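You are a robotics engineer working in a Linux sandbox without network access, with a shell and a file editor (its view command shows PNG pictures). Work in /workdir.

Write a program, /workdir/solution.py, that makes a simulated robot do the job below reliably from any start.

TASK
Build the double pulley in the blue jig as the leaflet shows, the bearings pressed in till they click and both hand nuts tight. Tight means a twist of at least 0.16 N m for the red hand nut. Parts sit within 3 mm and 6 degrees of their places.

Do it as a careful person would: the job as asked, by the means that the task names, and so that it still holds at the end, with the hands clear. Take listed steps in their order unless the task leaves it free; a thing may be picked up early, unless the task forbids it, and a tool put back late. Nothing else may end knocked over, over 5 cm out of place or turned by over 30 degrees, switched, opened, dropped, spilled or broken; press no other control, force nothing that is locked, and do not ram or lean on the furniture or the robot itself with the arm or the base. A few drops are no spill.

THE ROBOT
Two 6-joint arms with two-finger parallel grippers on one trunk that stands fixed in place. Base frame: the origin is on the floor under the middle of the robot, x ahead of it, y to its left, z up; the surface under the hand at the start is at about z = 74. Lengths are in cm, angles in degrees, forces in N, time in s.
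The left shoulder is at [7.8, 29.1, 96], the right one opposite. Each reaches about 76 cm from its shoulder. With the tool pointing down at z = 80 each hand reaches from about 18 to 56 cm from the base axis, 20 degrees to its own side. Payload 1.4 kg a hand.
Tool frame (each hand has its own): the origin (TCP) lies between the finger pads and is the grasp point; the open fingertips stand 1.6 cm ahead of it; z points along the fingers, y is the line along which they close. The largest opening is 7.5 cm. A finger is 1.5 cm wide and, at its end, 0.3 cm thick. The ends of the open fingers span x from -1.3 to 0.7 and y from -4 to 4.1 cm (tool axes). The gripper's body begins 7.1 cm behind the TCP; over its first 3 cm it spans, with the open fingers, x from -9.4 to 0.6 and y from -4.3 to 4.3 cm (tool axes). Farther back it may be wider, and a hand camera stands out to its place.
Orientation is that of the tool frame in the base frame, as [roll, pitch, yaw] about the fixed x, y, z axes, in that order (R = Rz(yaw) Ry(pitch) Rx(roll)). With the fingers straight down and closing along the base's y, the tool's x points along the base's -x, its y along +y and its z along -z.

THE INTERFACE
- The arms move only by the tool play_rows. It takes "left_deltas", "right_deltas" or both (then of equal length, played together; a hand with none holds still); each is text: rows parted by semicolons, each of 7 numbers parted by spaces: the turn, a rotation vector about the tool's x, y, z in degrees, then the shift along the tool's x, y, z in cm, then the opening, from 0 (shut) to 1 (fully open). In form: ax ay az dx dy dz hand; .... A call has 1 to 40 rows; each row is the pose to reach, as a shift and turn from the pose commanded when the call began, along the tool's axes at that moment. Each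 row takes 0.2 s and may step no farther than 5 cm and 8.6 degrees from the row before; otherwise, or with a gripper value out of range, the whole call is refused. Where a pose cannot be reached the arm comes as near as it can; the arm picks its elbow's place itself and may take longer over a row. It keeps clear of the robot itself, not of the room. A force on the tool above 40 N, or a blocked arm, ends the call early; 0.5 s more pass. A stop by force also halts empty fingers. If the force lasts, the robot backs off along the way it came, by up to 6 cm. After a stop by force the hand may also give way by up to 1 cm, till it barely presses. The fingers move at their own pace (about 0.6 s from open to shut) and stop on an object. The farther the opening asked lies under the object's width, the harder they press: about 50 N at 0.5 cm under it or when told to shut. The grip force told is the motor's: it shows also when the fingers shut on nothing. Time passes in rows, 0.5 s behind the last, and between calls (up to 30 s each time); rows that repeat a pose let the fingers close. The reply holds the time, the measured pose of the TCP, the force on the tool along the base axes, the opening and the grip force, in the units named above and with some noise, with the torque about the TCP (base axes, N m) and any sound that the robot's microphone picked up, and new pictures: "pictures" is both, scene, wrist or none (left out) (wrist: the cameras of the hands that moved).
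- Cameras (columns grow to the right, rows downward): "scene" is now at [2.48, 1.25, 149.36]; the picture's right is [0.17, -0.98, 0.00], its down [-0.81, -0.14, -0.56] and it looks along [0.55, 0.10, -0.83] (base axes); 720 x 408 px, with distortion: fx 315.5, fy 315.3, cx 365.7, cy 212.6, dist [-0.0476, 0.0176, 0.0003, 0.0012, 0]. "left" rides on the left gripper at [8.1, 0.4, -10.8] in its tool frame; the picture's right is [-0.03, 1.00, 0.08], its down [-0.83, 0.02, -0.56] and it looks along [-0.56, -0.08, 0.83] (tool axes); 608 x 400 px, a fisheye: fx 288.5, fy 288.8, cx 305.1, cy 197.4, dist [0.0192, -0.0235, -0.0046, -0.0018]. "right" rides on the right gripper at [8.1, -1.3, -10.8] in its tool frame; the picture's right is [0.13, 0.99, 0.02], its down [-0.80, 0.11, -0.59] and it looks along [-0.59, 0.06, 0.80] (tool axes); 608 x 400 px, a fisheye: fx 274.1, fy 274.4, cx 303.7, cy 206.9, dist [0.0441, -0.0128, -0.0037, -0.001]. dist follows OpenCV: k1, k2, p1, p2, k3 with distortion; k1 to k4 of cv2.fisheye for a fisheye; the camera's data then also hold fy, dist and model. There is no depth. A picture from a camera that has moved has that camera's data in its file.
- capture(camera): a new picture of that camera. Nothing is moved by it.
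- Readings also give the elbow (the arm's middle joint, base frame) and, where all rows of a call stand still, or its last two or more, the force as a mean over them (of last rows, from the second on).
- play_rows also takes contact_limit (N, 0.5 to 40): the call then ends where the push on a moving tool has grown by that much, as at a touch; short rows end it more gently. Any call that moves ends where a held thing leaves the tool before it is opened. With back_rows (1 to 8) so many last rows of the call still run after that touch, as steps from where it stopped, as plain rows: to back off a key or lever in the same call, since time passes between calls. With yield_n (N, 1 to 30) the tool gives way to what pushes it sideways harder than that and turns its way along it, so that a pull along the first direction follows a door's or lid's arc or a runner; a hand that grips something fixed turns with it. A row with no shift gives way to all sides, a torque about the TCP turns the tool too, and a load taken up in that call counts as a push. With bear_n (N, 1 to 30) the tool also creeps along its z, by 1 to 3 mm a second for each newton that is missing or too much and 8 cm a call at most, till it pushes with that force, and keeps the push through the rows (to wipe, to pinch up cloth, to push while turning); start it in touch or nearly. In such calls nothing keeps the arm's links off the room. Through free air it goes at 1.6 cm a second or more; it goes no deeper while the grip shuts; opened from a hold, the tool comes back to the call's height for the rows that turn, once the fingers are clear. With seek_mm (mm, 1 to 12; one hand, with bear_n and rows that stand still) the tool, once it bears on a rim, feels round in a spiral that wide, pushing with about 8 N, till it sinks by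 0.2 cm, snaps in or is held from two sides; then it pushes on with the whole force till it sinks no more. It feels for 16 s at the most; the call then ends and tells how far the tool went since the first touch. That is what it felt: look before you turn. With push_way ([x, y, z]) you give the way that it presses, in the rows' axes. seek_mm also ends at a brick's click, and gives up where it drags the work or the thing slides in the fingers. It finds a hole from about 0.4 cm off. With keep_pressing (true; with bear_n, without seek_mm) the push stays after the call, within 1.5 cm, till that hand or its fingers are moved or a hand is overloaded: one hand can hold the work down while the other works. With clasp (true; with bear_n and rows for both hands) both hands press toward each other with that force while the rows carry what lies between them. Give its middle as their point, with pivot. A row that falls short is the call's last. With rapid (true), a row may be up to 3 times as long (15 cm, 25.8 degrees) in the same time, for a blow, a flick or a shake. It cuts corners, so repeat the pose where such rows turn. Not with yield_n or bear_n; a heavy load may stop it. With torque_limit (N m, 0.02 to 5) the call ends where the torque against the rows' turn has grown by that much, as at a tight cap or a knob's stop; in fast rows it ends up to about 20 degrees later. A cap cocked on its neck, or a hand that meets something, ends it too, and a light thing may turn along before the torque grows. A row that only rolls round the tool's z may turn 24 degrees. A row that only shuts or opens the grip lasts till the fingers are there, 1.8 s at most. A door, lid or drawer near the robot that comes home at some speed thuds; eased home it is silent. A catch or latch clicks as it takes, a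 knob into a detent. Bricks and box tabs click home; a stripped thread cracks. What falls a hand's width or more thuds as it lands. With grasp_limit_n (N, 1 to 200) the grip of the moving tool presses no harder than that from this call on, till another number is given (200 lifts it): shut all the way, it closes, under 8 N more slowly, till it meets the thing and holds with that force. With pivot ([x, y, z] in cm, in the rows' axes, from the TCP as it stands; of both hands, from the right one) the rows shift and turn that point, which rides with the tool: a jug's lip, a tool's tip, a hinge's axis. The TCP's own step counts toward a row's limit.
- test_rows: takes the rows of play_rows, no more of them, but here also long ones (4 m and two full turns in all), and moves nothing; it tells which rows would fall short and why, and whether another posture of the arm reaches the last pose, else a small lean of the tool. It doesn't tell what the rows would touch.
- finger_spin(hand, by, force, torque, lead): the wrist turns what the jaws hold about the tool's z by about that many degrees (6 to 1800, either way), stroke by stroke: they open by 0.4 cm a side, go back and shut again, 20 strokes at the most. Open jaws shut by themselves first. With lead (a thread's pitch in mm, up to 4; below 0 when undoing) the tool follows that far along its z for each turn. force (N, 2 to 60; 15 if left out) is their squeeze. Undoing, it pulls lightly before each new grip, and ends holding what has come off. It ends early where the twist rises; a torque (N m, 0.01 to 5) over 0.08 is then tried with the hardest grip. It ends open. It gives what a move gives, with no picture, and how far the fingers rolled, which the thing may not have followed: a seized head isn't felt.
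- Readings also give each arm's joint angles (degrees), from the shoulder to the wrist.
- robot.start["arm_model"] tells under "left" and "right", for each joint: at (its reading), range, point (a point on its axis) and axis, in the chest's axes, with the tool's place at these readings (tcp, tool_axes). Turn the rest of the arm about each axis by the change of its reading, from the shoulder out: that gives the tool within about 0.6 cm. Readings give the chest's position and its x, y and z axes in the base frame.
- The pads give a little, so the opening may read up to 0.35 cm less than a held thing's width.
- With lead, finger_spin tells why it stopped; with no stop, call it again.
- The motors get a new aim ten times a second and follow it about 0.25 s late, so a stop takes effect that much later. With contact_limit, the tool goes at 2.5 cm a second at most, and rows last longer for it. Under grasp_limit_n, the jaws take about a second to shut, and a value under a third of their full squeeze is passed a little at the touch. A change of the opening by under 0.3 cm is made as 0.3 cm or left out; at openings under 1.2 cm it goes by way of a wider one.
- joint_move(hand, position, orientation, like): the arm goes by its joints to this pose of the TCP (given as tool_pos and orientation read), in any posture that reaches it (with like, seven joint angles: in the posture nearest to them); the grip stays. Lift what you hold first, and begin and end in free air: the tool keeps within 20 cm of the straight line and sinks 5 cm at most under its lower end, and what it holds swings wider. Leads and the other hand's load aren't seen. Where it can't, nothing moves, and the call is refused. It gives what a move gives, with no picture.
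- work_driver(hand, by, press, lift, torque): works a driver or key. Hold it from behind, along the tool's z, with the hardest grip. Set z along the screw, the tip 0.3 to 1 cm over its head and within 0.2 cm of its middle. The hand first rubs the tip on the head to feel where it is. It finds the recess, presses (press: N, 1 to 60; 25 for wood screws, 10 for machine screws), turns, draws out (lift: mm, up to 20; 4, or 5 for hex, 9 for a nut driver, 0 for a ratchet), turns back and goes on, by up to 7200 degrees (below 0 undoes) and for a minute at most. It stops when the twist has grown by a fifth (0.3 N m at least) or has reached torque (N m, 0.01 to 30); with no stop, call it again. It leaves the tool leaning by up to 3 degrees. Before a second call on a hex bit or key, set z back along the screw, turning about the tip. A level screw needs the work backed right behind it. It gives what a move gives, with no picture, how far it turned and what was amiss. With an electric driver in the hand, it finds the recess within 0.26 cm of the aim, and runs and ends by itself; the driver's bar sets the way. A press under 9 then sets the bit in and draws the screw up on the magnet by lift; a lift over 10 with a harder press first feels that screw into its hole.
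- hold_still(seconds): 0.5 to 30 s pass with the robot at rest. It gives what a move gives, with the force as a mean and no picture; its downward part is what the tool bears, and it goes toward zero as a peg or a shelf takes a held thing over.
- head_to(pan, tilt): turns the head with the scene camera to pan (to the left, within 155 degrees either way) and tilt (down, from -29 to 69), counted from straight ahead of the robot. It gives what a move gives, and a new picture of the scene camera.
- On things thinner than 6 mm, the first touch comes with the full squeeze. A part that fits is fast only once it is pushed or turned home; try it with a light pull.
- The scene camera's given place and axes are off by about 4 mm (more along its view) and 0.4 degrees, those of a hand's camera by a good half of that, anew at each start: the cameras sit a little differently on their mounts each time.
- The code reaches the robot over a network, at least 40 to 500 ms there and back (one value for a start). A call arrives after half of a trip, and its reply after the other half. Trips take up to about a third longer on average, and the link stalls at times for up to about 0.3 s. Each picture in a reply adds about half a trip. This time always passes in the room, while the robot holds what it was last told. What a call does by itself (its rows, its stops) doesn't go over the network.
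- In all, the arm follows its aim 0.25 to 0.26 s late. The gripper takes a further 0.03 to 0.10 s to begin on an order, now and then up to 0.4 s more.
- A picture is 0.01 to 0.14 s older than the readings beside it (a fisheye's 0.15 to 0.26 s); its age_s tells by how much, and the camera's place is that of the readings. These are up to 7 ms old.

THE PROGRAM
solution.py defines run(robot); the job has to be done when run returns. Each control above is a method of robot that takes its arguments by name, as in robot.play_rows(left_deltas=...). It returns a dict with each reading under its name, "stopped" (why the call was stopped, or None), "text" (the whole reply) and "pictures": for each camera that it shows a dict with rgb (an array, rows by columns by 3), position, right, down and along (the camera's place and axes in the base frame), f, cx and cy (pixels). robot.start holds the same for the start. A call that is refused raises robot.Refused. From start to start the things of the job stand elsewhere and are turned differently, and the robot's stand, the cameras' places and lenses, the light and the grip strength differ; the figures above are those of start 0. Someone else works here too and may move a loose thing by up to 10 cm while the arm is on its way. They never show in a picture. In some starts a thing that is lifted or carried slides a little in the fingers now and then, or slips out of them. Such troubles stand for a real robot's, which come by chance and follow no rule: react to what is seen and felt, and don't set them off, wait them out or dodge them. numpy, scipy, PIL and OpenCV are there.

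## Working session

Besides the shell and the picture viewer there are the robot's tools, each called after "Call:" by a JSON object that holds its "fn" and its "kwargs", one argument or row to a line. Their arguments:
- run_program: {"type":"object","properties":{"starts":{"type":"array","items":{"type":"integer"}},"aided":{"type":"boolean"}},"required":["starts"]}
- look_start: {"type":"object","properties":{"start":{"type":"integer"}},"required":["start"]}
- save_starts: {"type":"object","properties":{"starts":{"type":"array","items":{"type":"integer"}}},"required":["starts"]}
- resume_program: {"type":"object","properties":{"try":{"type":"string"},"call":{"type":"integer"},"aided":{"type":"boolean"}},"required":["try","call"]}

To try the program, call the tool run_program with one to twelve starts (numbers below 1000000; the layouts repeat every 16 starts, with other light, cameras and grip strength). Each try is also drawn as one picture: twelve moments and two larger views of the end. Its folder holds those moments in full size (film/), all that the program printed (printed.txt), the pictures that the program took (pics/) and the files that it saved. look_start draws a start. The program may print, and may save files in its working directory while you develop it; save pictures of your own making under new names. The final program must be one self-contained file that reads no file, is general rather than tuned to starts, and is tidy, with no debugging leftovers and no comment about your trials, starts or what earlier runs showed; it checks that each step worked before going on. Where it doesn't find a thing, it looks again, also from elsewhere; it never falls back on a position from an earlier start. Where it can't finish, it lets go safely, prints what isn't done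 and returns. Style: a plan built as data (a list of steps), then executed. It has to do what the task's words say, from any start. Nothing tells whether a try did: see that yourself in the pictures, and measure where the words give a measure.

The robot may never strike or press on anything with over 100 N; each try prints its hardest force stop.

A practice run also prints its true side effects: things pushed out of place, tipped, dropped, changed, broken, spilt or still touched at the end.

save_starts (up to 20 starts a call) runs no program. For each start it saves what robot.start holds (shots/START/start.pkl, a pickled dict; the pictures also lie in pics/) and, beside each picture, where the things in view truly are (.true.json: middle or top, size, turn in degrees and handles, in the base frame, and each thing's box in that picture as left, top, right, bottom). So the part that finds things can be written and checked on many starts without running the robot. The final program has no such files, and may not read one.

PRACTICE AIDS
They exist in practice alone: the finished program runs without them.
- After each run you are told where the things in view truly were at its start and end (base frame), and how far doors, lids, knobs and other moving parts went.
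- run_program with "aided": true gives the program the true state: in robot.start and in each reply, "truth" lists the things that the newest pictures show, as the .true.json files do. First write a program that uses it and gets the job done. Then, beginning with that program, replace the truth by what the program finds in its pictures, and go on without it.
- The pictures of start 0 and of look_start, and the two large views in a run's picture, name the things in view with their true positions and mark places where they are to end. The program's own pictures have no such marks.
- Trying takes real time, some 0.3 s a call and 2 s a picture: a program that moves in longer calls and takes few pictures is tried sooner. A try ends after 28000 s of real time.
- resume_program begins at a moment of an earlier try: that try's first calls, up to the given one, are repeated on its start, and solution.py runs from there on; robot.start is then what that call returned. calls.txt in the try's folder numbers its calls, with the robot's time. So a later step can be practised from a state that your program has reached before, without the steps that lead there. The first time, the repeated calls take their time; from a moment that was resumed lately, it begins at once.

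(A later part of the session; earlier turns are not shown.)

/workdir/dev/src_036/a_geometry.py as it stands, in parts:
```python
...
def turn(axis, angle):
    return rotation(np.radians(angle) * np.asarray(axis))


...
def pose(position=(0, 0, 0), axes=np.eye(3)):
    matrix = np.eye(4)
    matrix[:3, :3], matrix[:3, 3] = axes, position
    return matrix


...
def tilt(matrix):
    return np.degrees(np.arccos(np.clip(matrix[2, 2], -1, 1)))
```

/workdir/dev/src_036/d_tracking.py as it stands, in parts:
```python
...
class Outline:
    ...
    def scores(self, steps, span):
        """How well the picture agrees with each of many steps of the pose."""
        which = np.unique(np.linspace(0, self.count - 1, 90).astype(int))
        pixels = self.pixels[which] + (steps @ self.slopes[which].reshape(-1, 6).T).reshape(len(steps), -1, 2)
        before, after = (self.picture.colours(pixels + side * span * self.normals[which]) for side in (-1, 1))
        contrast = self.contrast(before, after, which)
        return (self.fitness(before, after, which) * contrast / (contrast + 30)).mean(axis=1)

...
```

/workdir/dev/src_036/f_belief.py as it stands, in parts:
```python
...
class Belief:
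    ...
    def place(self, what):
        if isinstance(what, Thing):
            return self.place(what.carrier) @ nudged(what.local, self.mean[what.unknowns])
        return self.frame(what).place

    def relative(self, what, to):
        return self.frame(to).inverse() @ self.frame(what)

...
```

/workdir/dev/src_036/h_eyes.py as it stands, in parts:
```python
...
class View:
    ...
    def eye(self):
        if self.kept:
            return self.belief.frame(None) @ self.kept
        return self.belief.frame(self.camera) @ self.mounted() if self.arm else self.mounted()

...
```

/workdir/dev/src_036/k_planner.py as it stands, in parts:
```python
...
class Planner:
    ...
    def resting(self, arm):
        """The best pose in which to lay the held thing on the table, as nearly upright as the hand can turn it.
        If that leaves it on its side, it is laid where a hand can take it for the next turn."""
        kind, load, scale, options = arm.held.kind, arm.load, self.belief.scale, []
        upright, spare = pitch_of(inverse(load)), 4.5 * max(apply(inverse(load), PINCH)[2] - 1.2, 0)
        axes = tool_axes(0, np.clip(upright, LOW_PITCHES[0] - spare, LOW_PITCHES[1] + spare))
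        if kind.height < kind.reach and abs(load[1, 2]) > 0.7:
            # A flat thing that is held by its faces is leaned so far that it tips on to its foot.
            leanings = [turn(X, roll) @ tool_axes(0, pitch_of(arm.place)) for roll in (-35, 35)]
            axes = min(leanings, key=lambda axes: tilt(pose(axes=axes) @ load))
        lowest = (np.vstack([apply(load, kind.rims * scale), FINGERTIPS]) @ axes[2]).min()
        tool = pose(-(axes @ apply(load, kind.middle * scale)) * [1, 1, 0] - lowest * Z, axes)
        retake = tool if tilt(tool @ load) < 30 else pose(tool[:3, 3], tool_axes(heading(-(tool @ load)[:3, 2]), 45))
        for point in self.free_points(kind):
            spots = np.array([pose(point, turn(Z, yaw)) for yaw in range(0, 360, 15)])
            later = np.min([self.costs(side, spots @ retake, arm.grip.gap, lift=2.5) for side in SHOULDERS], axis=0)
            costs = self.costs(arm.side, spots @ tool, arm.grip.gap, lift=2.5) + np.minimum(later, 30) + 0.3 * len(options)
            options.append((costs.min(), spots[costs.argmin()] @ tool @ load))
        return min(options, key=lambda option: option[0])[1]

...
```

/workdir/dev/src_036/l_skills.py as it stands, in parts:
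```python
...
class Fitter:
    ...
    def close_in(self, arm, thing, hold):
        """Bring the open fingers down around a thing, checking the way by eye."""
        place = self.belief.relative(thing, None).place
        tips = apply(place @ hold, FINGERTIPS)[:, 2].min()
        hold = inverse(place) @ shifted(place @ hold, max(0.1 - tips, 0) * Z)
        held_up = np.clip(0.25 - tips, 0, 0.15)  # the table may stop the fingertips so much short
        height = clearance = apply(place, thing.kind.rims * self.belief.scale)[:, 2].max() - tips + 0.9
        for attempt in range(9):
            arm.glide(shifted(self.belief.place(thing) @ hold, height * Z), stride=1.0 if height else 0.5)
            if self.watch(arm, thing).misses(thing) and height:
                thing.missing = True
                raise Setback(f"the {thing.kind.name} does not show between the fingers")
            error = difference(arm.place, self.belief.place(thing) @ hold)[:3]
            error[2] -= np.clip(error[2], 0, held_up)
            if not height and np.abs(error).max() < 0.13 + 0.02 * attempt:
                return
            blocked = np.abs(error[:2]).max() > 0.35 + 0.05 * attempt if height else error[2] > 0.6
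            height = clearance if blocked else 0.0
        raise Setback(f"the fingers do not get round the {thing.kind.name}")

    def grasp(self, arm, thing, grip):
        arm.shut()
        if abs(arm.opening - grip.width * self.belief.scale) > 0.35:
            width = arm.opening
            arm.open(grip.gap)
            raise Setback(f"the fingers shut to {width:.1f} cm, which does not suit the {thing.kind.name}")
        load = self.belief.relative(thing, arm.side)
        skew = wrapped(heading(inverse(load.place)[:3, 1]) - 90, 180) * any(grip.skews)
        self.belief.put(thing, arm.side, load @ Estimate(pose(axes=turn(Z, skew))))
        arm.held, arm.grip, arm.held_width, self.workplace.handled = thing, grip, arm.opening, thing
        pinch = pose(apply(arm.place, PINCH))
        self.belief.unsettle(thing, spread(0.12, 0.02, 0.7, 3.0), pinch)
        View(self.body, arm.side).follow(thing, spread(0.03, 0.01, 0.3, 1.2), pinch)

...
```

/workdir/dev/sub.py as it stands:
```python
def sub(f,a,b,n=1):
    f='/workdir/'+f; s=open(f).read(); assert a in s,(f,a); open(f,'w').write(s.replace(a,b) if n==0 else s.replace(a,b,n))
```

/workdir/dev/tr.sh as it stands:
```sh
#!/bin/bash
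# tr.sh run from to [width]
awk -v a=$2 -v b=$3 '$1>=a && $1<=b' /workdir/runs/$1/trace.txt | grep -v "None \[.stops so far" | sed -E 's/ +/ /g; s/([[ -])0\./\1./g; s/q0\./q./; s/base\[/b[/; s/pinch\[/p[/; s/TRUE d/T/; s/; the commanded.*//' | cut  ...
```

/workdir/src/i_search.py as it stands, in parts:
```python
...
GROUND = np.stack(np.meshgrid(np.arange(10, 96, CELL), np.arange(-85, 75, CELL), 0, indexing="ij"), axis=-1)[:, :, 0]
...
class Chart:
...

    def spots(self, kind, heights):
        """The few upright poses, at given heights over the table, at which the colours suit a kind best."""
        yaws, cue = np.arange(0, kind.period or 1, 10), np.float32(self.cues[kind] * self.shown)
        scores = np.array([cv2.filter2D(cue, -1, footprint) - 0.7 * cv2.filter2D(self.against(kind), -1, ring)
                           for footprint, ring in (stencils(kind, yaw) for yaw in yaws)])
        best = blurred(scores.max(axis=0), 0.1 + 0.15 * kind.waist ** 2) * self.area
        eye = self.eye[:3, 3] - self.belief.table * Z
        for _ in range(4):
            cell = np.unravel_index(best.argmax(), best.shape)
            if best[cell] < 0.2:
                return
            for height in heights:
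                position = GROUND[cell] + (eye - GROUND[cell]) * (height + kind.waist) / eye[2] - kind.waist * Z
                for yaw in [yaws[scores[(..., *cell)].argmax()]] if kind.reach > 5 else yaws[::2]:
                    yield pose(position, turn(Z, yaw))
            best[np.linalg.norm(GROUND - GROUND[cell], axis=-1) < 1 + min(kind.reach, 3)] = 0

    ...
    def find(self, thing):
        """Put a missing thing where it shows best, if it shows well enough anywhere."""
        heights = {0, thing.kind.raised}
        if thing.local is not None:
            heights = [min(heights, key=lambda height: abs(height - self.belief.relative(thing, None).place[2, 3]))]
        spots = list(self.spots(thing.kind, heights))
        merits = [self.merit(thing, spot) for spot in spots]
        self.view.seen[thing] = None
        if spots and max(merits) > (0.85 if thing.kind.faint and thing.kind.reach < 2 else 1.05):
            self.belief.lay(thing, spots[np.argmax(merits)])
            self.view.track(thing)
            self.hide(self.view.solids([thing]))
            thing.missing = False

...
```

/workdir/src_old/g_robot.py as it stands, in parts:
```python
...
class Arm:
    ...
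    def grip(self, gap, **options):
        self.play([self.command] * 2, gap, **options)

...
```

```bash
cd /workdir; dev/tr.sh 037_start21 629 653 150 | head -16; echo; dev/tr.sh 037_start18 260 266 150; echo; dev/tr.sh 037_start18 468 476 170;echo; dev/tr.sh 037_start18 616 680 150 | head -40
```

```text
629 examined True .55/t94 .54/t94 .54/t91 .54/t87 .52/t91 .52/t87 [46.93 -12.01 1.08] t87 T[-.1 .1 .2] t90
629 right bear6 left cost 11 pitch 47 roll -1 rel -40 w 2.45
629 take bear6 left cost 10.6 pitch 47 roll -1 at [45.48 -11.08] q [-49 51 92 -13 -10 -9] to [45.48 -11.08] [-49 51 92 -13 -10 -9]
634 take l bear6 q.67/4.5/64 b[-4.20 -5.60 -.78] y-29.0 t87.4 p[-.94 .05 11.70] op3.96 F1 T[.0 .2 .2] t90 !jig0:0.40/2
636 close_in l bear6 q.51/2.6/95 b[-4.16 -5.61 -.79] y-28.4 t87.8 p[-1.02 -.33 3.15] op3.96 F0 T[.0 .2 .2] t90 !whee5:0.35/2 !dril3:0.23/2
638 close_in l bear6 q.49/1.1/98 b[-4.16 -5.61 -.79] y-28.2 t87.9 p[-.90 -.21 1.06] op3.96 F5 T[.0 .2 .2] t90 !whee10:0.36/6
640 close_in l bear6 q.55/2.2/96 b[-4.13 -5.60 -.79] y-27.6 t88.2 p[-.84 .02 3.12] op3.96 F-2 T[.0 .1 .2] t90 !whee5:0.32/1 !stud1:0.40/2 !dril3:0.18/
642 close_in l bear6 q.49/3.2/97 b[-4.13 -5.61 -.75] y-27.6 t88.1 p[-1.07 .14 .95] op3.96 F4 T[.0 .1 .3] t90 !jig0:0.40/5
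644 close_in l bear6 q.51/2.0/96 b[-4.17 -5.64 -.75] y-27.5 t88.4 p[-.91 -.08 2.85] op3.96 F1 T[-.0 .2 .3] t90 !whee5:0.30/3 !stud1:0.36/2 !dril3:0.17
646 close_in l bear6 q.50/0.9/97 b[-4.18 -5.63 -.75] y-27.4 t88.4 p[-1.01 .13 .86] op3.96 F5 T[-.0 .2 .3] t90 !dril3:0.27/4
648 close_in l bear6 q.52/2.0/95 b[-4.19 -5.67 -.75] y-27.3 t88.6 p[-.95 -.17 2.98] op3.96 F-0 T[-.0 .2 .3] t90 !whee5:0.28/3 !stud1:0.40/2 !dril3:0.2
650 close_in l bear6 q.46/1.5/98 b[-4.20 -5.64 -.74] y-27.2 t88.6 p[-.90 -.02 .99] op3.96 F5 T[-.0 .2 .3] t90
652 close_in l bear6 q.53/1.6/95 b[-4.20 -5.66 -.74] y-27.0 t88.8 p[-1.07 -.06 2.93] op3.96 F-0 T[-.0 .2 .3] t90 !whee5:0.31/2 !dril3:0.25/1
652 SETBACK the fingers do not get round the bearing

261 confirm r whee10 q.71/0.8/215 b[4.65 .00 1.23] y-.5 t0.1 p[.44 .13 9.39] op7.50 F-1 T[-.7 -.8 -.1] t0 !bush4:0.32/2 !dril3:0.12/3
261 STEP put the second wheel on cpu 105 scale .985
261 take whee5 left cost 1.4 pitch 20 roll 0 at [37.66 3.03] q [-39 39 107 14 2 3] to [51.37 3.72] [-28 81 11 95 19 110]
264 take l whee5 q.78/0.6/226 b[-2.92 -13.20 -1.95] y94.5 t0.2 p[-.15 .17 12.47] op7.50 F1 T[-.6 -.7 .0] t0 !dril3:0.09/2
264 found dril3 [58.98 -23.14 73.52]
266 close_in l whee5 q.01/0.3/310 NO b[-2.92 -13.20 -1.95] y94.6 t0.2 p[-.05 .03 3.79] op7.50 F1 T[-2.2 -8.1 .0] t0
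266 SETBACK the wheel does not show between the fingers

470 confirm l spac7 q.80/2.4/68 b[-4.54 -.02 3.68] y131.6 t2.4 p[.11 .17 6.74] op3.51 F-0 T[-.6 -.8 .2] t0 !dril3:0.13/2
470 STEP lay the drilled plate on cpu 169 scale .985
470 take dril3 right cost 6.4 pitch 30 roll 0 at [58.61 -21.72] q [15 68 52 49 29 72] to [50.69 -1.68] [ 29 56 60 44 -26 -53]
473 take r dril3 q.29/1.3/126 NO b[20.89 9.70 -1.94] y-145.5 t0.2 p[-.14 -.31 12.45] op5.70 F-0 T[.6 -1.7 -1.1] t0
473 found dril3 [58.21 -22.49 73.61]
475 close_in r dril3 q.33/1.5/201 NO b[21.20 9.00 -1.94] y-145.7 t0.2 p[.05 -.05 2.55] op5.70 F1 T[-.1 -2.0 -1.1] t0
475 SETBACK the drilled plate does not show between the fingers

616 examined True .82/t179 .82/t179 .82/t179 .82/t179 .82/t179 .82/t1 [35.70 -21.87 .00] t0 T[-.8 -.8 .1] t0
616 take dril3 right cost 11.0 pitch 35 roll 0 at [35.06 -22.04] q [ 17 20 153 -30 1 2] to [50.66 -1.71] [ 28 53 67 37 -30 -53]
619 take r dril3 q.92/2.1/117 b[22.20 -13.76 -1.91] y-71.1 t0.1 p[-.05 .10 12.43] op5.70 F1 T[-.8 -.8 .1] t0
621 close_in r dril3 q.86/4.6/198 b[22.20 -13.77 -1.91] y-71.1 t0.1 p[-.11 -.10 2.34] op5.70 F-0 T[-.8 -.8 .1] t0
623 close_in r dril3 q.83/4.7/198 b[22.20 -13.75 -1.91] y-71.0 t0.1 p[-.27 .11 1.10] op5.70 F2 T[-.8 -.8 .1] t0
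625 close_in r dril3 q.85/3.8/198 b[22.21 -13.76 -1.91] y-71.0 t0.1 p[-.30 -.01 1.06] op5.68 F5 T[-.8 -.8 .1] t0 !whee5:0.34/3
627 close_in r dril3 q.84/2.9/198 b[22.22 -13.74 -1.91] y-71.0 t0.1 p[-.34 .06 1.09] op5.68 F2 T[-.8 -.8 .1] t0
629 close_in r dril3 q.84/2.4/198 b[22.23 -13.74 -1.91] y-71.0 t0.1 p[-.33 .10 1.12] op5.68 F3 T[-.8 -.8 .1] t0 !whee5:0.40/3
631 close_in r dril3 q.85/2.6/198 b[22.23 -13.75 -1.91] y-71.0 t0.1 p[-.32 .11 1.14] op5.68 F2 T[-.8 -.8 .1] t0
633 close_in r dril3 q.85/2.8/198 b[22.22 -13.75 -1.91] y-71.0 t0.1 p[-.33 .08 1.09] op5.68 F8 T[-.8 -.8 .1] t0 !whee5:0.38/2
635 close_in r dril3 q.85/2.5/198 b[22.24 -13.75 -1.91] y-71.0 t0.1 p[-.35 .10 1.10] op5.68 F8 T[-.8 -.8 .1] t0 !whee5:0.35/3
637 close_in r dril3 q.85/1.9/198 b[22.25 -13.76 -1.91] y-71.0 t0.1 p[-.31 .06 1.12] op5.68 F5 T[-.8 -.9 .1] t0 !whee5:0.34/3
637 SETBACK the fingers do not get round the drilled plate
638 take dril3 right cost 18.0 pitch 40 roll 0 at [35.01 -22.15] q [ 17 21 157 -41 1 2] to [50.66 -1.78] [ 26 51 73 31 -35 -52]
640 take r dril3 q.92/2.0/111 b[22.22 -13.78 -1.91] y-71.2 t0.1 p[-.00 .13 12.39] op5.70 F0 T[-.8 -.8 .1] t0
642 close_in r dril3 q.84/4.9/198 b[22.23 -13.82 -1.91] y-71.1 t0.1 p[-.22 .12 2.26] op5.70 F-0 T[-.9 -.8 .1] t0 !whee5:0.35/2
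644 close_in r dril3 q.81/4.5/196 b[22.22 -13.82 -1.91] y-71.1 t0.1 p[-.45 -.15 1.08] op5.68 F7 T[-.9 -.8 .1] t0 !whee5:0.32/2
646 close_in r dril3 q.82/3.8/196 b[22.22 -13.81 -1.91] y-71.1 t0.1 p[-.46 -.17 1.08] op5.68 F9 T[-.8 -.8 .1] t0 !whee5:0.31/2
648 close_in r dril3 q.81/3.5/196 b[22.23 -13.81 -1.91] y-71.1 t0.1 p[-.47 -.22 1.11] op5.67 F6 T[-.8 -.8 .1] t0 !whee5:0.36/2
650 close_in r dril3 q.81/3.4/196 b[22.24 -13.81 -1.91] y-71.1 t0.1 p[-.48 -.17 1.10] op5.68 F11 T[-.8 -.8 .1] t0 !whee5:0.32/2
652 close_in r dril3 q.81/3.1/196 b[22.24 -13.80 -1.91] y-71.1 t0.1 p[-.49 -.13 1.10] op5.68 F10 T[-.8 -.8 .1] t0 !whee5:0.32/2
654 close_in r dril3 q.80/2.7/196 b[22.24 -13.79 -1.91] y-71.1 t0.1 p[-.50 -.18 1.11] op5.68 F10 T[-.8 -.8 .1] t0 !whee5:0.33/1
656 close_in r dril3 q.82/3.1/196 b[22.24 -13.81 -1.91] y-71.1 t0.1 p[-.49 -.17 1.10] op5.68 F12 T[-.8 -.8 .1] t0 !whee5:0.33/2
658 close_in r dril3 q.81/3.1/196 b[22.24 -13.81 -1.91] y-71.1 t0.1 p[-.49 -.16 1.10] op5.67 F12 T[-.8 -.8 .1] t0 !whee5:0.34/2
658 SETBACK the fingers do not get round the drilled plate
659 take dril3 right cost 21.5 pitch 45 roll 0 at [35.02 -22.39] q [ 9 24 159 -48 -18 -19] to [50.93 -1.81] [ 24 64 49 57 -46 -79]
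661 take r dril3 q.82/2.1/127 b[22.24 -13.77 -1.91] y-71.1 t0.1 p[.12 .00 12.62] op7.00 F1 T[-.8 -.8 .1] t0
663 close_in r dril3 q.77/1.8/249 b[22.20 -13.77 -1.91] y-71.3 t0.1 p[-.26 -.10 2.28] op7.00 F-5 T[-.8 -.8 .1] t0
665 close_in r dril3 q.74/2.6/244 b[22.21 -13.76 -1.91] y-71.2 t0.1 p[.01 .16 1.11] op6.99 F3 T[-.8 -.8 .1] t0 !hand13:0.28/2
667 grasp r dril3 q.69/2.7/180 b[21.66 -13.08 -1.89] y-49.7 t1.4 p[-.73 -.01 1.20] op4.24 F1 T[-.8 -.8 .0] t1 !hand8:0.38/3 !hand13:0.33/2
669 take r dril3 q.67/2.5/180 b[21.66 -13.13 1.12] y-49.8 t1.0 p[-.70 -.06 1.22] op4.24 F-4 T[-.8 -.8 .1] t1
672 fit r dril3 q.73/3.7/179 b[.22 .27 10.01] y-.1 t0.8 p[-.67 -.01 1.17] op4.24 F-2 T[-.7 -.9 .0] t0
674 enter r dril3 q.63/0.7/179 b[-.15 -.16 7.04] y0.2 t0.1 p[-.67 -.01 1.17] op4.24 F-2 T[-.6 -.9 .1] t0
676 enter r dril3 q.62/2.2/178 b[-.19 .19 6.49] y0.1 t0.7 p[-.68 .02 1.19] op4.23 F-1 T[-.7 -.9 .0] t1
676 rub
678 enter r dril3 q.52/1.9/170 b[.18 -.05 5.31] y-.4 t1.8 p[-.63 .01 1.19] op4.23 F-2 T[-.6 -.9 .1] t1
680 slide_do r dril3 q.55/0.8/157 b[-.08 -.01 4.65] y-.0 t0.2 p[-.67 -.00 1.15] op4.23 F-2 T[-.6 -.9 .1] t0
```

```bash
cd /workdir; cat src/g_robot.py
```

```text
# --------------------------------------------------------------------------------------
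# Moving the arms. Goals are true poses; the belief turns them into what the motors read.
# --------------------------------------------------------------------------------------

FULL_OPENING = 7.5
TRAVEL_HEIGHT = 11.5
PINCH = np.array([-0.1, 0.0, 1.0])  # the middle of the pads' ends
FINGERTIPS = np.array([[0.65, 0.0, 1.62], [-0.5, 0.0, 1.62]])
FRICTION_LAG = np.array([0.26, 0.5, 0.4, 0.33, 0.2, 0.29])
STIFFNESS = np.radians([8000, 8000, 8000, 1000, 1000, 1000])  # N cm for a degree
BACKLASH = np.array([0.17, 0, 0, 0, 0.1, 0.1])


class Setback(Exception):
    """A step went wrong and has to be tried afresh."""


def eased(count):
    """Shares of a way, from just after 0 up to 1, that start and end gently."""
    return (1 - np.cos(np.linspace(0, np.pi, count + 1)[1:])) / 2


class Body:
    """The robot, its latest readings and the belief that they feed."""

    def __init__(self, robot):
        self.robot, self.belief, self.readings, self.clicks = robot, Belief(), dict(robot.start), 0
        self.arms, self.in_use = {side: Arm(self, side) for side in SHOULDERS}, None

    def call(self, control, **arguments):
        try:
            reply = getattr(self.robot, control)(**arguments)
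        except self.robot.Refused as refusal:
            raise Setback(f"the robot refused {control}: {refusal}") from refusal
        self.readings.update(reply)
        self.clicks += len(re.findall(r"heard:.*(?:snap|click)", reply["text"]))
        for side, arm in self.arms.items():
            self.belief.read(side, arm.angles)
        return reply

    def aim_at_readings(self):
        """A stop or a move by the joints leaves both arms aiming at where they are."""
        for arm in self.arms.values():
            arm.command = arm.reading

    def use(self, side):
        """One arm, with the other out of its way."""
        for arm in self.arms.values():
            if arm.side != side:
                arm.park()
        self.in_use = self.arms[side]
        return self.in_use


class Arm:
    def __init__(self, body, side):
        self.body, self.belief, self.side = body, body.belief, side
        self.command, self.command_is_known, self.gap = self.reading, True, FULL_OPENING
        self.held, self.grip, self.held_width = None, None, 0.0
        self.mount_is_known = False

    def sensed(self, name):
        return np.asarray(self.body.readings[f"{self.side}_{name}"], float)

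    @property
    def reading(self):
        return pose(self.sensed("tool_pos"), Rotation.from_euler("xyz", self.sensed("orientation"), True).as_matrix())

    @property
    def angles(self):
        return joint_angles(self.side, self.reading)

    @property
    def opening(self):
        return float(self.sensed("opening"))

    @property
    def twist(self):
        """The torque, in N m, that withstands a clockwise turn about the upright."""
        return self.sensed("moment")[2]

    @property
    def place(self):
        return self.belief.place(self.side)

    @property
    def load(self):
        """The pose of the held thing in the tool's frame."""
        return self.belief.relative(self.held, self.side).place

    def play(self, commands, **options):
        """Send poses as the motors read them, one a row. Returns why it stopped, or None."""
        rows = [self.command]
        for command in commands:
            start, step = rows[-1], difference(command, rows[-1])
            count = int(max(np.linalg.norm(step[:3]) / 4.8, np.degrees(np.linalg.norm(step[3:])) / 8.3)) + 1
            rows += [nudged(start, step * (index + 1) / count) for index in range(count)]
        for first in range(1, len(rows), 40):
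            steps = inverse(self.command) @ np.array(rows[first:first + 40])
            table = [[*np.degrees(rotation_vector(step[:3, :3])), *step[:3, 3], self.gap / FULL_OPENING] for step in steps]
            text = "; ".join(" ".join(f"{value:.4f}" for value in row) for row in table)
            reply = self.body.call("play_rows", **{f"{self.side}_deltas": text}, **options)
            stopped = reply["stopped"] or ("out of reach" if "out of reach" in reply["text"] else None)
            if stopped:
                self.command_is_known = False
                self.body.aim_at_readings()
                return stopped
            self.command = rows[first:first + 40][-1]
        return None

    def strain(self, angles, force, point):
        """How far the soft joints must be told to go on for a point on the tool to exert a force."""
        return force @ joint_slopes(link_frames(self.side, angles), point)[:3] / STIFFNESS

    def play_angles(self, path, **options):
        if self.held:
            weight, middle = self.held.kind.weight * self.belief.scale ** 3, apply(self.load, Z)
            path = [angles + self.strain(angles, weight * Z, middle) for angles in path]
        return self.play([link_frames(self.side, angles)[-1] for angles in np.clip(path, *JOINT_RANGES.T)], **options)

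    def move(self, path):
        stopped = self.play_angles(path)
        if stopped:
            raise Setback(f"the {self.side} arm was stopped: {stopped}")

    def shut(self):
        self.gap = 0.0
        self.play([self.command] * 2)

    def open(self, gap):
        """Stop pressing on anything, and open the fingers."""
        self.held, self.gap = None, min(gap, FULL_OPENING)
        self.play_angles([self.angles] * 2)

    def swing(self, goal):
        """Move briskly by the joints to a true pose, without dipping on the way."""
        start, end = self.angles, self.belief.angles_for(self.side, goal)
        tools = [link_frames(self.side, angles)[-1] for angles in np.linspace(start, end, 7)]
        steps = np.array([difference(*pair) for pair in itertools.pairwise(tools)]).reshape(-1, 2, 3)
        shares = np.r_[eased(int(6 * (np.linalg.norm(steps, axis=2) / [2.2, np.radians(5.0)]).max()) + 2), 1]
        path = np.array([link_frames(self.side, start + (end - start) * share)[-1] for share in shares])
        path[:, 2, 3] = np.maximum(path[:, 2, 3], min(tools[0][2, 3], tools[-1][2, 3]))
        self.move(joint_angles(self.side, path))

    def glide(self, goal, stride=0.5):
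        """Move on a straight line to a true pose, leading each joint by its friction."""
        start, step = self.place, difference(goal, self.place)
        count = int(max(np.linalg.norm(step[:3]) / stride, np.degrees(np.linalg.norm(step[3:])) / 4)) + 3
        shares = np.r_[0, eased(count)]
        path = self.belief.angles_for(self.side, np.array([nudged(start, step * share) for share in shares]))
        leads = FRICTION_LAG * np.tanh(np.diff(path, axis=0) / np.diff(shares)[:, None] / 0.08)
        self.move([*(path[1:] + leads), path[-1] + leads[-1], path[-1]])

    def rub(self, centre, push, radius, twist, turns=4):
        """Bear down lightly on the held thing and circle with it round a true pose, outward and back."""
        point, shares = self.load[:3, 3], np.linspace(0, 1, 8 * turns + 1)
        sizes, phases = np.interp(shares, [0, 0.7, 1], [0, 1, 0]), 2 * np.pi * turns * shares
        steps = np.zeros((len(shares), 6))
        steps[:, [0, 1, 5]] = np.c_[radius * np.cos(phases), radius * np.sin(phases), np.radians(twist) * np.sin(0.62 * phases)]
        tools = [nudged(centre @ pose(point), size * step) @ pose(-point) for size, step in zip(sizes, steps)]
        path = self.belief.angles_for(self.side, np.array(tools))
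        leads = (FRICTION_LAG + BACKLASH) * np.tanh(np.diff(path, axis=0) / 0.05)
        pressed = self.strain(path[0], -push * Z, point)
        self.move([*(path[1:] + leads + pressed), path[-1] + pressed])

    def push(self, point, most):
        """Press down with a point of the tool, harder and harder, then ease off. Returns whether it clicked."""
        angles, clicks, force, stopped = self.angles, self.body.clicks, 0, None
        while force < most and self.body.clicks == clicks and not stopped:
            stopped = self.play_angles([angles + self.strain(angles, -(force + more) * Z, point) for more in (1.3, 2.7, 4)])
            force += 4
        self.play_angles([angles + self.strain(angles, -less * Z, point) for less in np.linspace(0 if stopped else force, 0, 8)[1:]])
        return self.body.clicks > clicks

    def orbit(self, start, axis, yaws, push=0.0, **options):
        """Go through a true pose's turns about the upright through a point. Returns why it stopped, or None."""
        turns = np.array([pose(axis, turn(Z, yaw)) @ pose(-axis) for yaw in yaws])
        path = self.belief.angles_for(self.side, turns @ start)
        return self.play_angles([angles + self.strain(angles, -push * Z, PINCH) for angles in path], **options)

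    def within_reach(self, tool):
        """A pose, drawn in toward the shoulder as far as it takes to reach it."""
        inward = unit((SHOULDERS[self.side] - tool[:3, 3]) * [1, 1, 0])
        tools = np.array([shifted(tool, inward * distance) for distance in np.arange(0, 20, 0.25)])
        angles = self.belief.angles_for(self.side, tools)
        return tools[np.argmax((joint_margin(angles) > 1.5) & (angles[:, 2] > 34))]

    def above(self, tool):
        """The pose over a given one at which the fingers and their load pass over everything."""
        points = np.vstack([FINGERTIPS, apply(self.load, self.held.kind.rims)]) if self.held else FINGERTIPS
        lowest = apply(tool, points)[:, 2].min() - self.belief.table
        return self.within_reach(shifted(tool, max(TRAVEL_HEIGHT - lowest, 0) * Z))

    def rise(self):
        if self.above(self.place)[2, 3] > self.place[2, 3] + 0.7:
            self.glide(self.above(self.place), stride=1.0)
        if not self.command_is_known:
            # After a stop the motors' aim is known only roughly; a move to a stated pose fixes it again.
            self.command_is_known = True
            self.body.aim_at_readings()
            self.body.call("joint_move", hand=self.side, position=self.sensed("tool_pos").tolist(),
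                           orientation=self.sensed("orientation").tolist())

    def travel(self, tool, gap=None):
        """Go up, and across to above a true pose."""
        self.rise()
        self.gap = self.gap if gap is None else gap
        self.swing(self.above(tool))

    def park(self):
        outward = np.sign(SHOULDERS[self.side][1])
        parked = pose([22, 55 * outward, 98], tool_axes(55 * outward, 0))
        if np.linalg.norm(difference(parked, self.place)[:3]) > 4:
            self.travel(parked, FULL_OPENING)
```

```bash
cd /workdir/dev && python3 - <<'E'
from sub import sub
sub('src/l_skills.py','''        if abs(arm.opening - grip.width * self.belief.scale) > 0.35:
            width''','''        if abs(arm.opening - grip.width * self.belief.scale) > grip.leeway:
            width''')
sub('src/l_skills.py','''            if abs(arm.opening - grip.width * self.belief.scale) > 0.35:''','''            if abs(arm.opening - grip.width * self.belief.scale) > grip.leeway:''')
sub('src/l_skills.py','< 0.13 + 0.02 * attempt:','< 0.14 + 0.007 * attempt ** 2:')
sub('src/k_planner.py','if tilt(tool @ load) < 30 else','if tilt(tool @ load) < 14 else')
sub('src/i_search.py','''        heights = {0, thing.kind.raised}
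        if thing.local is not None:
            heights = [min(heights, key=lambda height: abs(height - self.belief.relative(thing, None).place[2, 3]))]
        spots = list(self.spots(thing.kind, heights))
''','''        lay_low = thing.local is not None and self.belief.relative(thing, None).place[2, 3] < thing.kind.raised / 2
        spots = list(self.spots(thing.kind, 0 if lay_low else thing.kind.raised))
''')
sub('src/i_search.py','''    def spots(self, kind, heights):
        """The few upright poses, at given heights over the table,''','''    def spots(self, kind, height):
        """The few upright poses, at a given height over the table,''')
sub('src/i_search.py','''            for height in heights:
                position = GROUND[cell] + (eye - GROUND[cell]) * (height + kind.waist) / eye[2] - kind.waist * Z
                for yaw in [yaws[scores[(..., *cell)].argmax()]] if kind.reach > 5 else yaws[::2]:
                    yield pose(position, turn(Z, yaw))
''','''            position = GROUND[cell] + (eye - GROUND[cell]) * (height + kind.waist) / eye[2] - kind.waist * Z
            for yaw in [yaws[scores[(..., *cell)].argmax()]] if kind.reach > 5 else yaws[::2]:
                yield pose(position, turn(Z, yaw))
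''')
E
cd ..; dev/build.sh; cat src/f_belief.py src/b_sizes.py
```

```text
2296 solution.py
# --------------------------------------------------------------------------------------
# The belief: one Kalman filter over where the things are and how the robot misreads itself.
# --------------------------------------------------------------------------------------

UNKNOWNS = 150
JOINT_OFFSETS = np.radians([0.6, 1.0, 1.0, 3.5, 1.8, 1.8])
# What a move changes at random: the six joints' play, and how much of the base's shift has faded.
PLAY = np.r_[np.radians([0.17, 0.06, 0.08, 0.15, 0.2, 0.2]), 0.1]
PLAY_JOINT, PLAY_TRAVEL = [0, 1, 2, 3, 4, 5, 2], np.array([0.3, 5, 5, 5, 1, 1, 20])


def spread(across, upward, tilting, turning):
    """Standard deviations for the six steps of a pose, from cm and degrees."""
    return np.r_[across, across, upward, np.radians([tilting, tilting, turning])]


class Estimate:
    """A pose, with the step that it takes for each change of the belief's unknowns."""

    def __init__(self, place, slope=None):
        self.place = place
        self.slope = np.zeros((6, UNKNOWNS)) if slope is None else slope

    def __matmul__(self, other):
        axes = self.place[:3, :3]
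        slope = self.slope + np.vstack([axes @ other.slope[:3], axes @ other.slope[3:]])
        slope[:3] += np.cross(self.slope[3:].T, axes @ other.place[:3, 3]).T
        return Estimate(self.place @ other.place, slope)

    def inverse(self):
        back = Estimate(inverse(self.place))
        return Estimate(back.place, -(back @ self @ back).slope)


@dataclass(eq=False)
class Thing:
    """A part. Its pose is kept relative to what carries it: the table (None), a hand or a thing."""
    kind: Kind
    unknowns: slice
    local: np.ndarray = None
    carrier: object = None
    missing: bool = True


class Belief:
    def __init__(self):
        self.mean, self.covariance = np.zeros(UNKNOWNS), np.zeros((UNKNOWNS, UNKNOWNS))
        self.used, self.things, self.angles = 0, [], {}
        self.size, self.level = self.reserve([0.03]).start, self.reserve([0.8]).start
        self.mean[[self.size, self.level]] = 0.96, 74.0
        self.mounts = {"scene": self.reserve(spread(0.4, 0.6, 0.4, 0.4))}
        self.bases, self.offsets, self.plays, self.sags = {}, {}, {}, {}
        for side in SHOULDERS:
            self.mounts[side] = self.reserve(spread(0.25, 0.3, 0.27, 0.27))
            self.bases[side] = self.reserve(spread(0.6, 0.6, 0.3, 0.0))
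            self.offsets[side], self.plays[side] = self.reserve(JOINT_OFFSETS), self.reserve(PLAY)
            self.sags[side] = self.reserve(np.radians([0.5, 0.5, 1.0, 1.0]))
            self.centre_readings(side)

    def reserve(self, deviations):
        block = slice(self.used, self.used + len(deviations))
        self.used = block.stop
        self.loosen(block, deviations)
        return block

    def loosen(self, block, deviations):
        self.covariance[block, block] += np.diag(np.square(deviations))

    def derive(self, block, slope):
        """Let a block of unknowns follow from the others as the slope says."""
        self.covariance[block] = slope @ self.covariance
        self.covariance[:, block] = self.covariance @ slope.T

    def centre_readings(self, side):
        """The joints' offsets turn a hand far more than they shift it, so the arm's base makes up for them."""
        self.angles[side] = joint_angles(side, pose(SHOULDERS[side] + [30, 0, -12], FINGERS_DOWN))
        shift = slice(self.bases[side].start, self.bases[side].start + 3)
        slope = np.eye(UNKNOWNS)[shift]
        slope[:, self.offsets[side]] = -0.9 * self.frame(side).slope[:3, self.offsets[side]]
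        self.derive(shift, slope)

    def learn(self, rows, values):
        """Take in that rows @ (change of the unknowns) = values, to a noise of one."""
        shared = self.covariance @ rows.T
        gain = np.linalg.solve(rows @ shared + np.eye(len(rows)), shared.T).T
        self.mean = self.mean + gain @ values
        reduced = self.covariance - gain @ shared.T
        self.covariance = (reduced + reduced.T) / 2

    def settle(self, estimate, deviations):
        """Take in that a pose is no shift and no turn, to within these deviations."""
        self.learn(estimate.slope / deviations[:, None], -difference(estimate.place, np.eye(4)) / deviations)

    @property
    def scale(self):
        return self.mean[self.size]

    @property
    def table(self):
        return self.mean[self.level]

    def adjusted(self, place, block):
        return Estimate(nudged(place, self.mean[block]), np.eye(6, UNKNOWNS, block.start))

    def scaled(self, place):
        """A pose given in the parts' nominal lengths."""
        estimate = Estimate(pose(place[:3, 3] * self.scale, place[:3, :3]))
        estimate.slope[:3, self.size] = place[:3, 3]
        return estimate

    def unscaled(self, estimate):
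        position, slope = estimate.place[:3, 3] / self.scale, estimate.slope.copy()
        slope[:3, self.size] -= position
        slope[:3] /= self.scale
        return Estimate(pose(position, estimate.place[:3, :3]), slope)

    def read(self, side, angles):
        """Take a new reading of an arm. A joint that has moved may lie anywhere in its play again."""
        travel, block = np.abs(angles - self.angles[side]), self.plays[side]
        kept = np.exp(-travel[PLAY_JOINT] / PLAY_TRAVEL - travel.max() / 20)
        self.derive(block, kept[:, None] * np.eye(len(PLAY), UNKNOWNS, block.start))
        self.loosen(block, PLAY * np.sqrt(1 - kept ** 2))
        self.mean[block] *= kept
        self.angles[side] = angles

    def misreading(self, side, angles):
        """How the true joint angles differ from read ones, as a slope against the unknowns."""
        slope = np.eye(6, UNKNOWNS, self.offsets[side].start) + np.eye(6, UNKNOWNS, self.plays[side].start)
        slope[1:5, self.sags[side]] = np.diag(np.sin(np.radians([*np.cumsum(angles[1:4]), angles[4]])))
        return slope

    def shift_share(self, side, angles):
        """The readings are shifted as if the arm's base were, but less so when the elbow is nearly straight.
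        This is the share of the shift that is left; over 1 all of it is."""
        swing, shoulder, elbow = np.radians(np.moveaxis(angles, -1, 0)[:3])
        bend = elbow - np.radians(JOINT_RANGES[2, 0])
        lean = shoulder + bend / 2
        outward = np.stack([np.cos(swing) * np.sin(lean), np.sin(swing) * np.sin(lean), np.cos(lean)], axis=-1)
        stretch = outward @ self.mean[self.bases[side]][:3]
        return np.maximum(3.7 * np.sin(bend / 2 - 0.08 * np.sign(stretch)), 0) / (np.abs(stretch) + 1e-6)

    def hand(self, side):
        misreading = self.misreading(side, self.angles[side])
        angles = self.angles[side] + np.degrees(misreading @ self.mean)
        frames, share = link_frames(side, angles), self.shift_share(side, angles)
        base, fade = self.adjusted(np.eye(4), self.bases[side]), self.plays[side].stop - 1
        fading = np.clip(2.5 - 2 * share, 0, 2) * base.place[:3, 3]
        base.place[:3, 3] = SHOULDERS[side] + min(share, 1) * base.place[:3, 3] + fading * self.mean[fade]
        base.slope[:3] *= min(share, 1)
        base.slope[:3, fade] = fading
        return base @ Estimate(shifted(frames[-1], -SHOULDERS[side]), joint_slopes(frames) @ misreading)

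    def angles_for(self, side, tools):
        """The joint readings at which the tool is truly at one or many poses."""
        shift, lean = self.mean[self.bases[side]].reshape(2, 3)
        tools = pose(SHOULDERS[side], rotation(-lean)) @ pose(-SHOULDERS[side]) @ tools
        angles, positions = joint_angles(side, tools), tools[..., :3, 3].copy()
        for _ in range(4):
            share = self.shift_share(side, angles)
            share = np.minimum(share, 1) + np.clip(2.5 - 2 * share, 0, 2) * self.mean[self.plays[side]][-1]
            tools[..., :3, 3] = positions - np.multiply.outer(share, shift)
            angles = joint_angles(side, tools)
        angles -= np.degrees(self.mean[self.offsets[side]] + self.mean[self.plays[side]][:6])
        sagging = np.sin(np.radians(np.concatenate([np.cumsum(angles[..., 1:4], axis=-1), angles[..., 4:5]], axis=-1)))
        angles[..., 1:5] -= sagging * np.degrees(self.mean[self.sags[side]])
        return angles

    def frame(self, what):
        """The true pose of the table top (None), of a hand or of a thing."""
        if what is None:
            table = Estimate(pose(self.table * Z))
            table.slope[2, self.level] = 1
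            return table
        if what in SHOULDERS:
            return self.hand(what)
        return self.frame(what.carrier) @ self.adjusted(what.local, what.unknowns)

    def place(self, what):
        if isinstance(what, Thing):
            return self.place(what.carrier) @ nudged(what.local, self.mean[what.unknowns])
        return self.frame(what).place

    def relative(self, what, to):
        return self.frame(to).inverse() @ self.frame(what)

    def doubt(self, estimate):
        return estimate.slope @ self.covariance @ estimate.slope.T

    def add(self, kind):
        self.things.append(Thing(kind, self.reserve(np.zeros(6))))
        return self.things[-1]

    def known(self):
        return [thing for thing in self.things if thing.local is not None]

    def put(self, thing, carrier, local):
        self.derive(thing.unknowns, local.slope)
        self.mean[thing.unknowns] = 0
        thing.carrier, thing.local = carrier, local.place

    def lay(self, thing, spot):
        """Take it that a thing stands on the table, roughly at a pose."""
        self.put(thing, None, Estimate(spot))
        self.unsettle(thing, spread(0.5, 0.2 if thing.kind is JIG else 0.3 * spot[2, 3], 0, 8))

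    def toss(self, thing, place, angle):
        """Take it that a thing lies roughly at a pose over the table. A small one may be turned by about an angle any way."""
        self.put(thing, None, Estimate(place))
        radii = np.linalg.norm(np.cross(thing.kind.rims - thing.kind.middle, np.eye(3)[:, None]), axis=-1).max(axis=1)
        self.unsettle(thing, np.r_[0.3, 0.3, 0.3, np.radians(angle) / (1 + radii / 2)], self.place(thing) @ pose(thing.kind.middle))

    @contextmanager
    def supposing(self):
        """Whatever is taken in within this block is forgotten after it."""
        mean, covariance = self.mean.copy(), self.covariance.copy()
        things = [vars(thing).copy() for thing in self.things]
        yield
        self.mean, self.covariance = mean, covariance
        for thing, before in zip(self.things, things):
            vars(thing).update(before)

    def hand_over(self, thing, carrier):
        self.put(thing, carrier, self.relative(thing, carrier))

    def unsettle(self, thing, deviations, about=None):
        """Allow that a thing has stirred by so much, in the axes and about the origin of a pose."""
        place = self.place(thing)
        about = pose(place[:3, 3]) if about is None else about
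        stirred = (Estimate(inverse(self.place(thing.carrier)) @ about) @ Estimate(np.eye(4), np.eye(6, UNKNOWNS))
                   @ Estimate(inverse(about) @ place))
        root = stirred.slope[:, :6] * deviations
        self.covariance[thing.unknowns, thing.unknowns] += root @ root.T


@dataclass(eq=False)
class Kind:
    """A kind of part at its nominal size."""
    name: str
    prisms: list
    outline: np.ndarray
    height: float
    waist: float  # the height of the middle of what shows of it
    weight: float
    period: int = 0  # the turn after which it looks the same again; 0 if it is round
    raised: float = 0.0  # how high above the table it waits
    faint: bool = False  # its edges are often washed out
    reversible: bool = False  # it is the same upside down

    @property
    def reach(self):
        return np.linalg.norm(self.outline, axis=1).max()

    @property
    def middle(self):
        return self.height / 2 * Z

    @property
    def rims(self):
        """Points on its outer edges."""
        rims = [[*point, level] for prism in self.prisms for level in (prism.low, prism.high)
                for point in (prism.starts + prism.ends)[1:len(prism.loops[0]):1 + int(3 / prism.radius)] / 2]
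        return np.array(rims)


STUD, PIN = 4.6, 1.3
FLOOR, PLATE_TOP, STUD_TOP = 1.93, 0.4, 6.45
BOTH = (1, -1)

JIG = Kind("jig", [
    Prism(BLUE, oblong(23.0, 9.95, 0.3), 0.05, 1.83, shows="top sides"),
    Prism(BLUE, oblong(15.14, 5.54), 1.83, 2.44, [oblong(14.36, 4.76)]),
    *[Prism(STEEL, circle(0.62, 10.2 * x, 3.7 * y), 1.83, 2.07, shows="top") for x in BOTH for y in BOTH],
    *[Prism(STEEL, circle(0.4, 10.2 * x, 3.7 * y), 1.83, 2.23, shows="") for x in BOTH for y in BOTH],
], oblong(23.0, 10.0), height=2.45, waist=1.0, weight=0.0, period=180)
PLATE = Kind("studded plate", [
    Prism(STEEL, oblong(13.96, 4.36, 0.69), 0, 0.33, shows="top"),
    *[Prism(STEEL, circle(0.453, STUD * x), PLATE_TOP, 5.08, shows="bottom sides") for x in BOTH],
    *[Prism(STEEL, circle(0.48, STUD * x), 5.08, 6.36, shows="bottom sides") for x in BOTH],
    *[Prism(STEEL, circle(0.4, STUD * x), 6.36, STUD_TOP, shows="top") for x in BOTH],
    *[Prism(STEEL, circle(0.272, 0, PIN * y), PLATE_TOP, 2.05) for y in BOTH],
], oblong(14.0, 4.4), height=STUD_TOP, waist=0.3, weight=2.7, period=180)
GUARD = Kind("guard", [
    Prism(ORANGE, oblong(1.394, 4.18, 0.08), 0.04, 4.13, [circle(0.35, 0, PIN * y) for y in BOTH]),
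], oblong(1.4, 4.2), height=4.15, waist=2.1, weight=0.25, period=180, reversible=True)
BUSH = Kind("bush", [
    Prism(BRASS, circle(1.28), 0, 0.67, [circle(0.5)]),
    Prism(BRASS, circle(0.83), 0.67, 2.085, [circle(0.5)], "top sides"),
], circle(1.3), height=2.15, waist=0.9, weight=0.35)
WHEEL = Kind("wheel", [
    Prism(BLACK, circle(3.5), 0.065, 0.085, [circle(0.95)], "top"),
    Prism(BLACK, circle(2.8), 0.1, 2.05, [circle(1.37)], ""),
    Prism(BLACK, circle(3.5), 1.91, 2.06, [circle(1.37)], "top"),
], circle(3.5), height=2.2, waist=1.1, weight=0.7)
BEARING = Kind("bearing", [
    Prism(STEEL, circle(1.3), 0.05, 0.9, [circle(0.52)], ""),
    Prism(RED, circle(1.16), 0.96, 0.97, [circle(0.7)], "top"),
    Prism(RED, circle(1.16), 0.03, 0.04, [circle(0.7)], "bottom"),
], circle(1.3), height=1.0, waist=0.9, weight=0.25, faint=True, reversible=True)
SPACER = Kind("spacer", [
    Prism(WHITE, circle(0.96), 0.05, 0.9, [circle(0.51)]),
], circle(0.95), height=1.0, waist=0.8, weight=0.03, faint=True, reversible=True)
COVER = Kind("drilled plate", [
    Prism(STEEL, oblong(13.92, 4.355), 0, 0.4, [circle(0.54, STUD * x) for x in BOTH], "top bottom"),
], oblong(14.0, 4.4), height=0.4, waist=0.3, weight=1.9, period=180, raised=1.15, faint=True, reversible=True)
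NUT = Kind("hand nut", [
    Prism(RED, circle(1.1), 0.08, 1.12, [circle(0.525)], "bottom sides"),
    Prism(RED, star(1.752, 0.291, 0.026), 1.12, 2.23, [circle(0.525)]),
], circle(2.07), height=2.4, waist=1.7, weight=0.15, period=72)

# A finger in the tool's axes: seen from the front (outward from its pad, z) and its pad (x, z).
FINGER_FRONT = np.array([[0.0, 1.62], [0.1, -1.0], [0.35, -6.0], [2.5, -6.0], [2.5, -5.0], [0.8, -1.0], [0.3, 1.62]])
FINGER_PAD = np.array([[0.65, 1.62], [0.65, -6.0], [-9.4, -6.0], [-9.4, -4.6], [-6.0, -3.7], [-3.5, -2.0],
                       [-2.0, -0.6], [-0.5, 1.62]])
```

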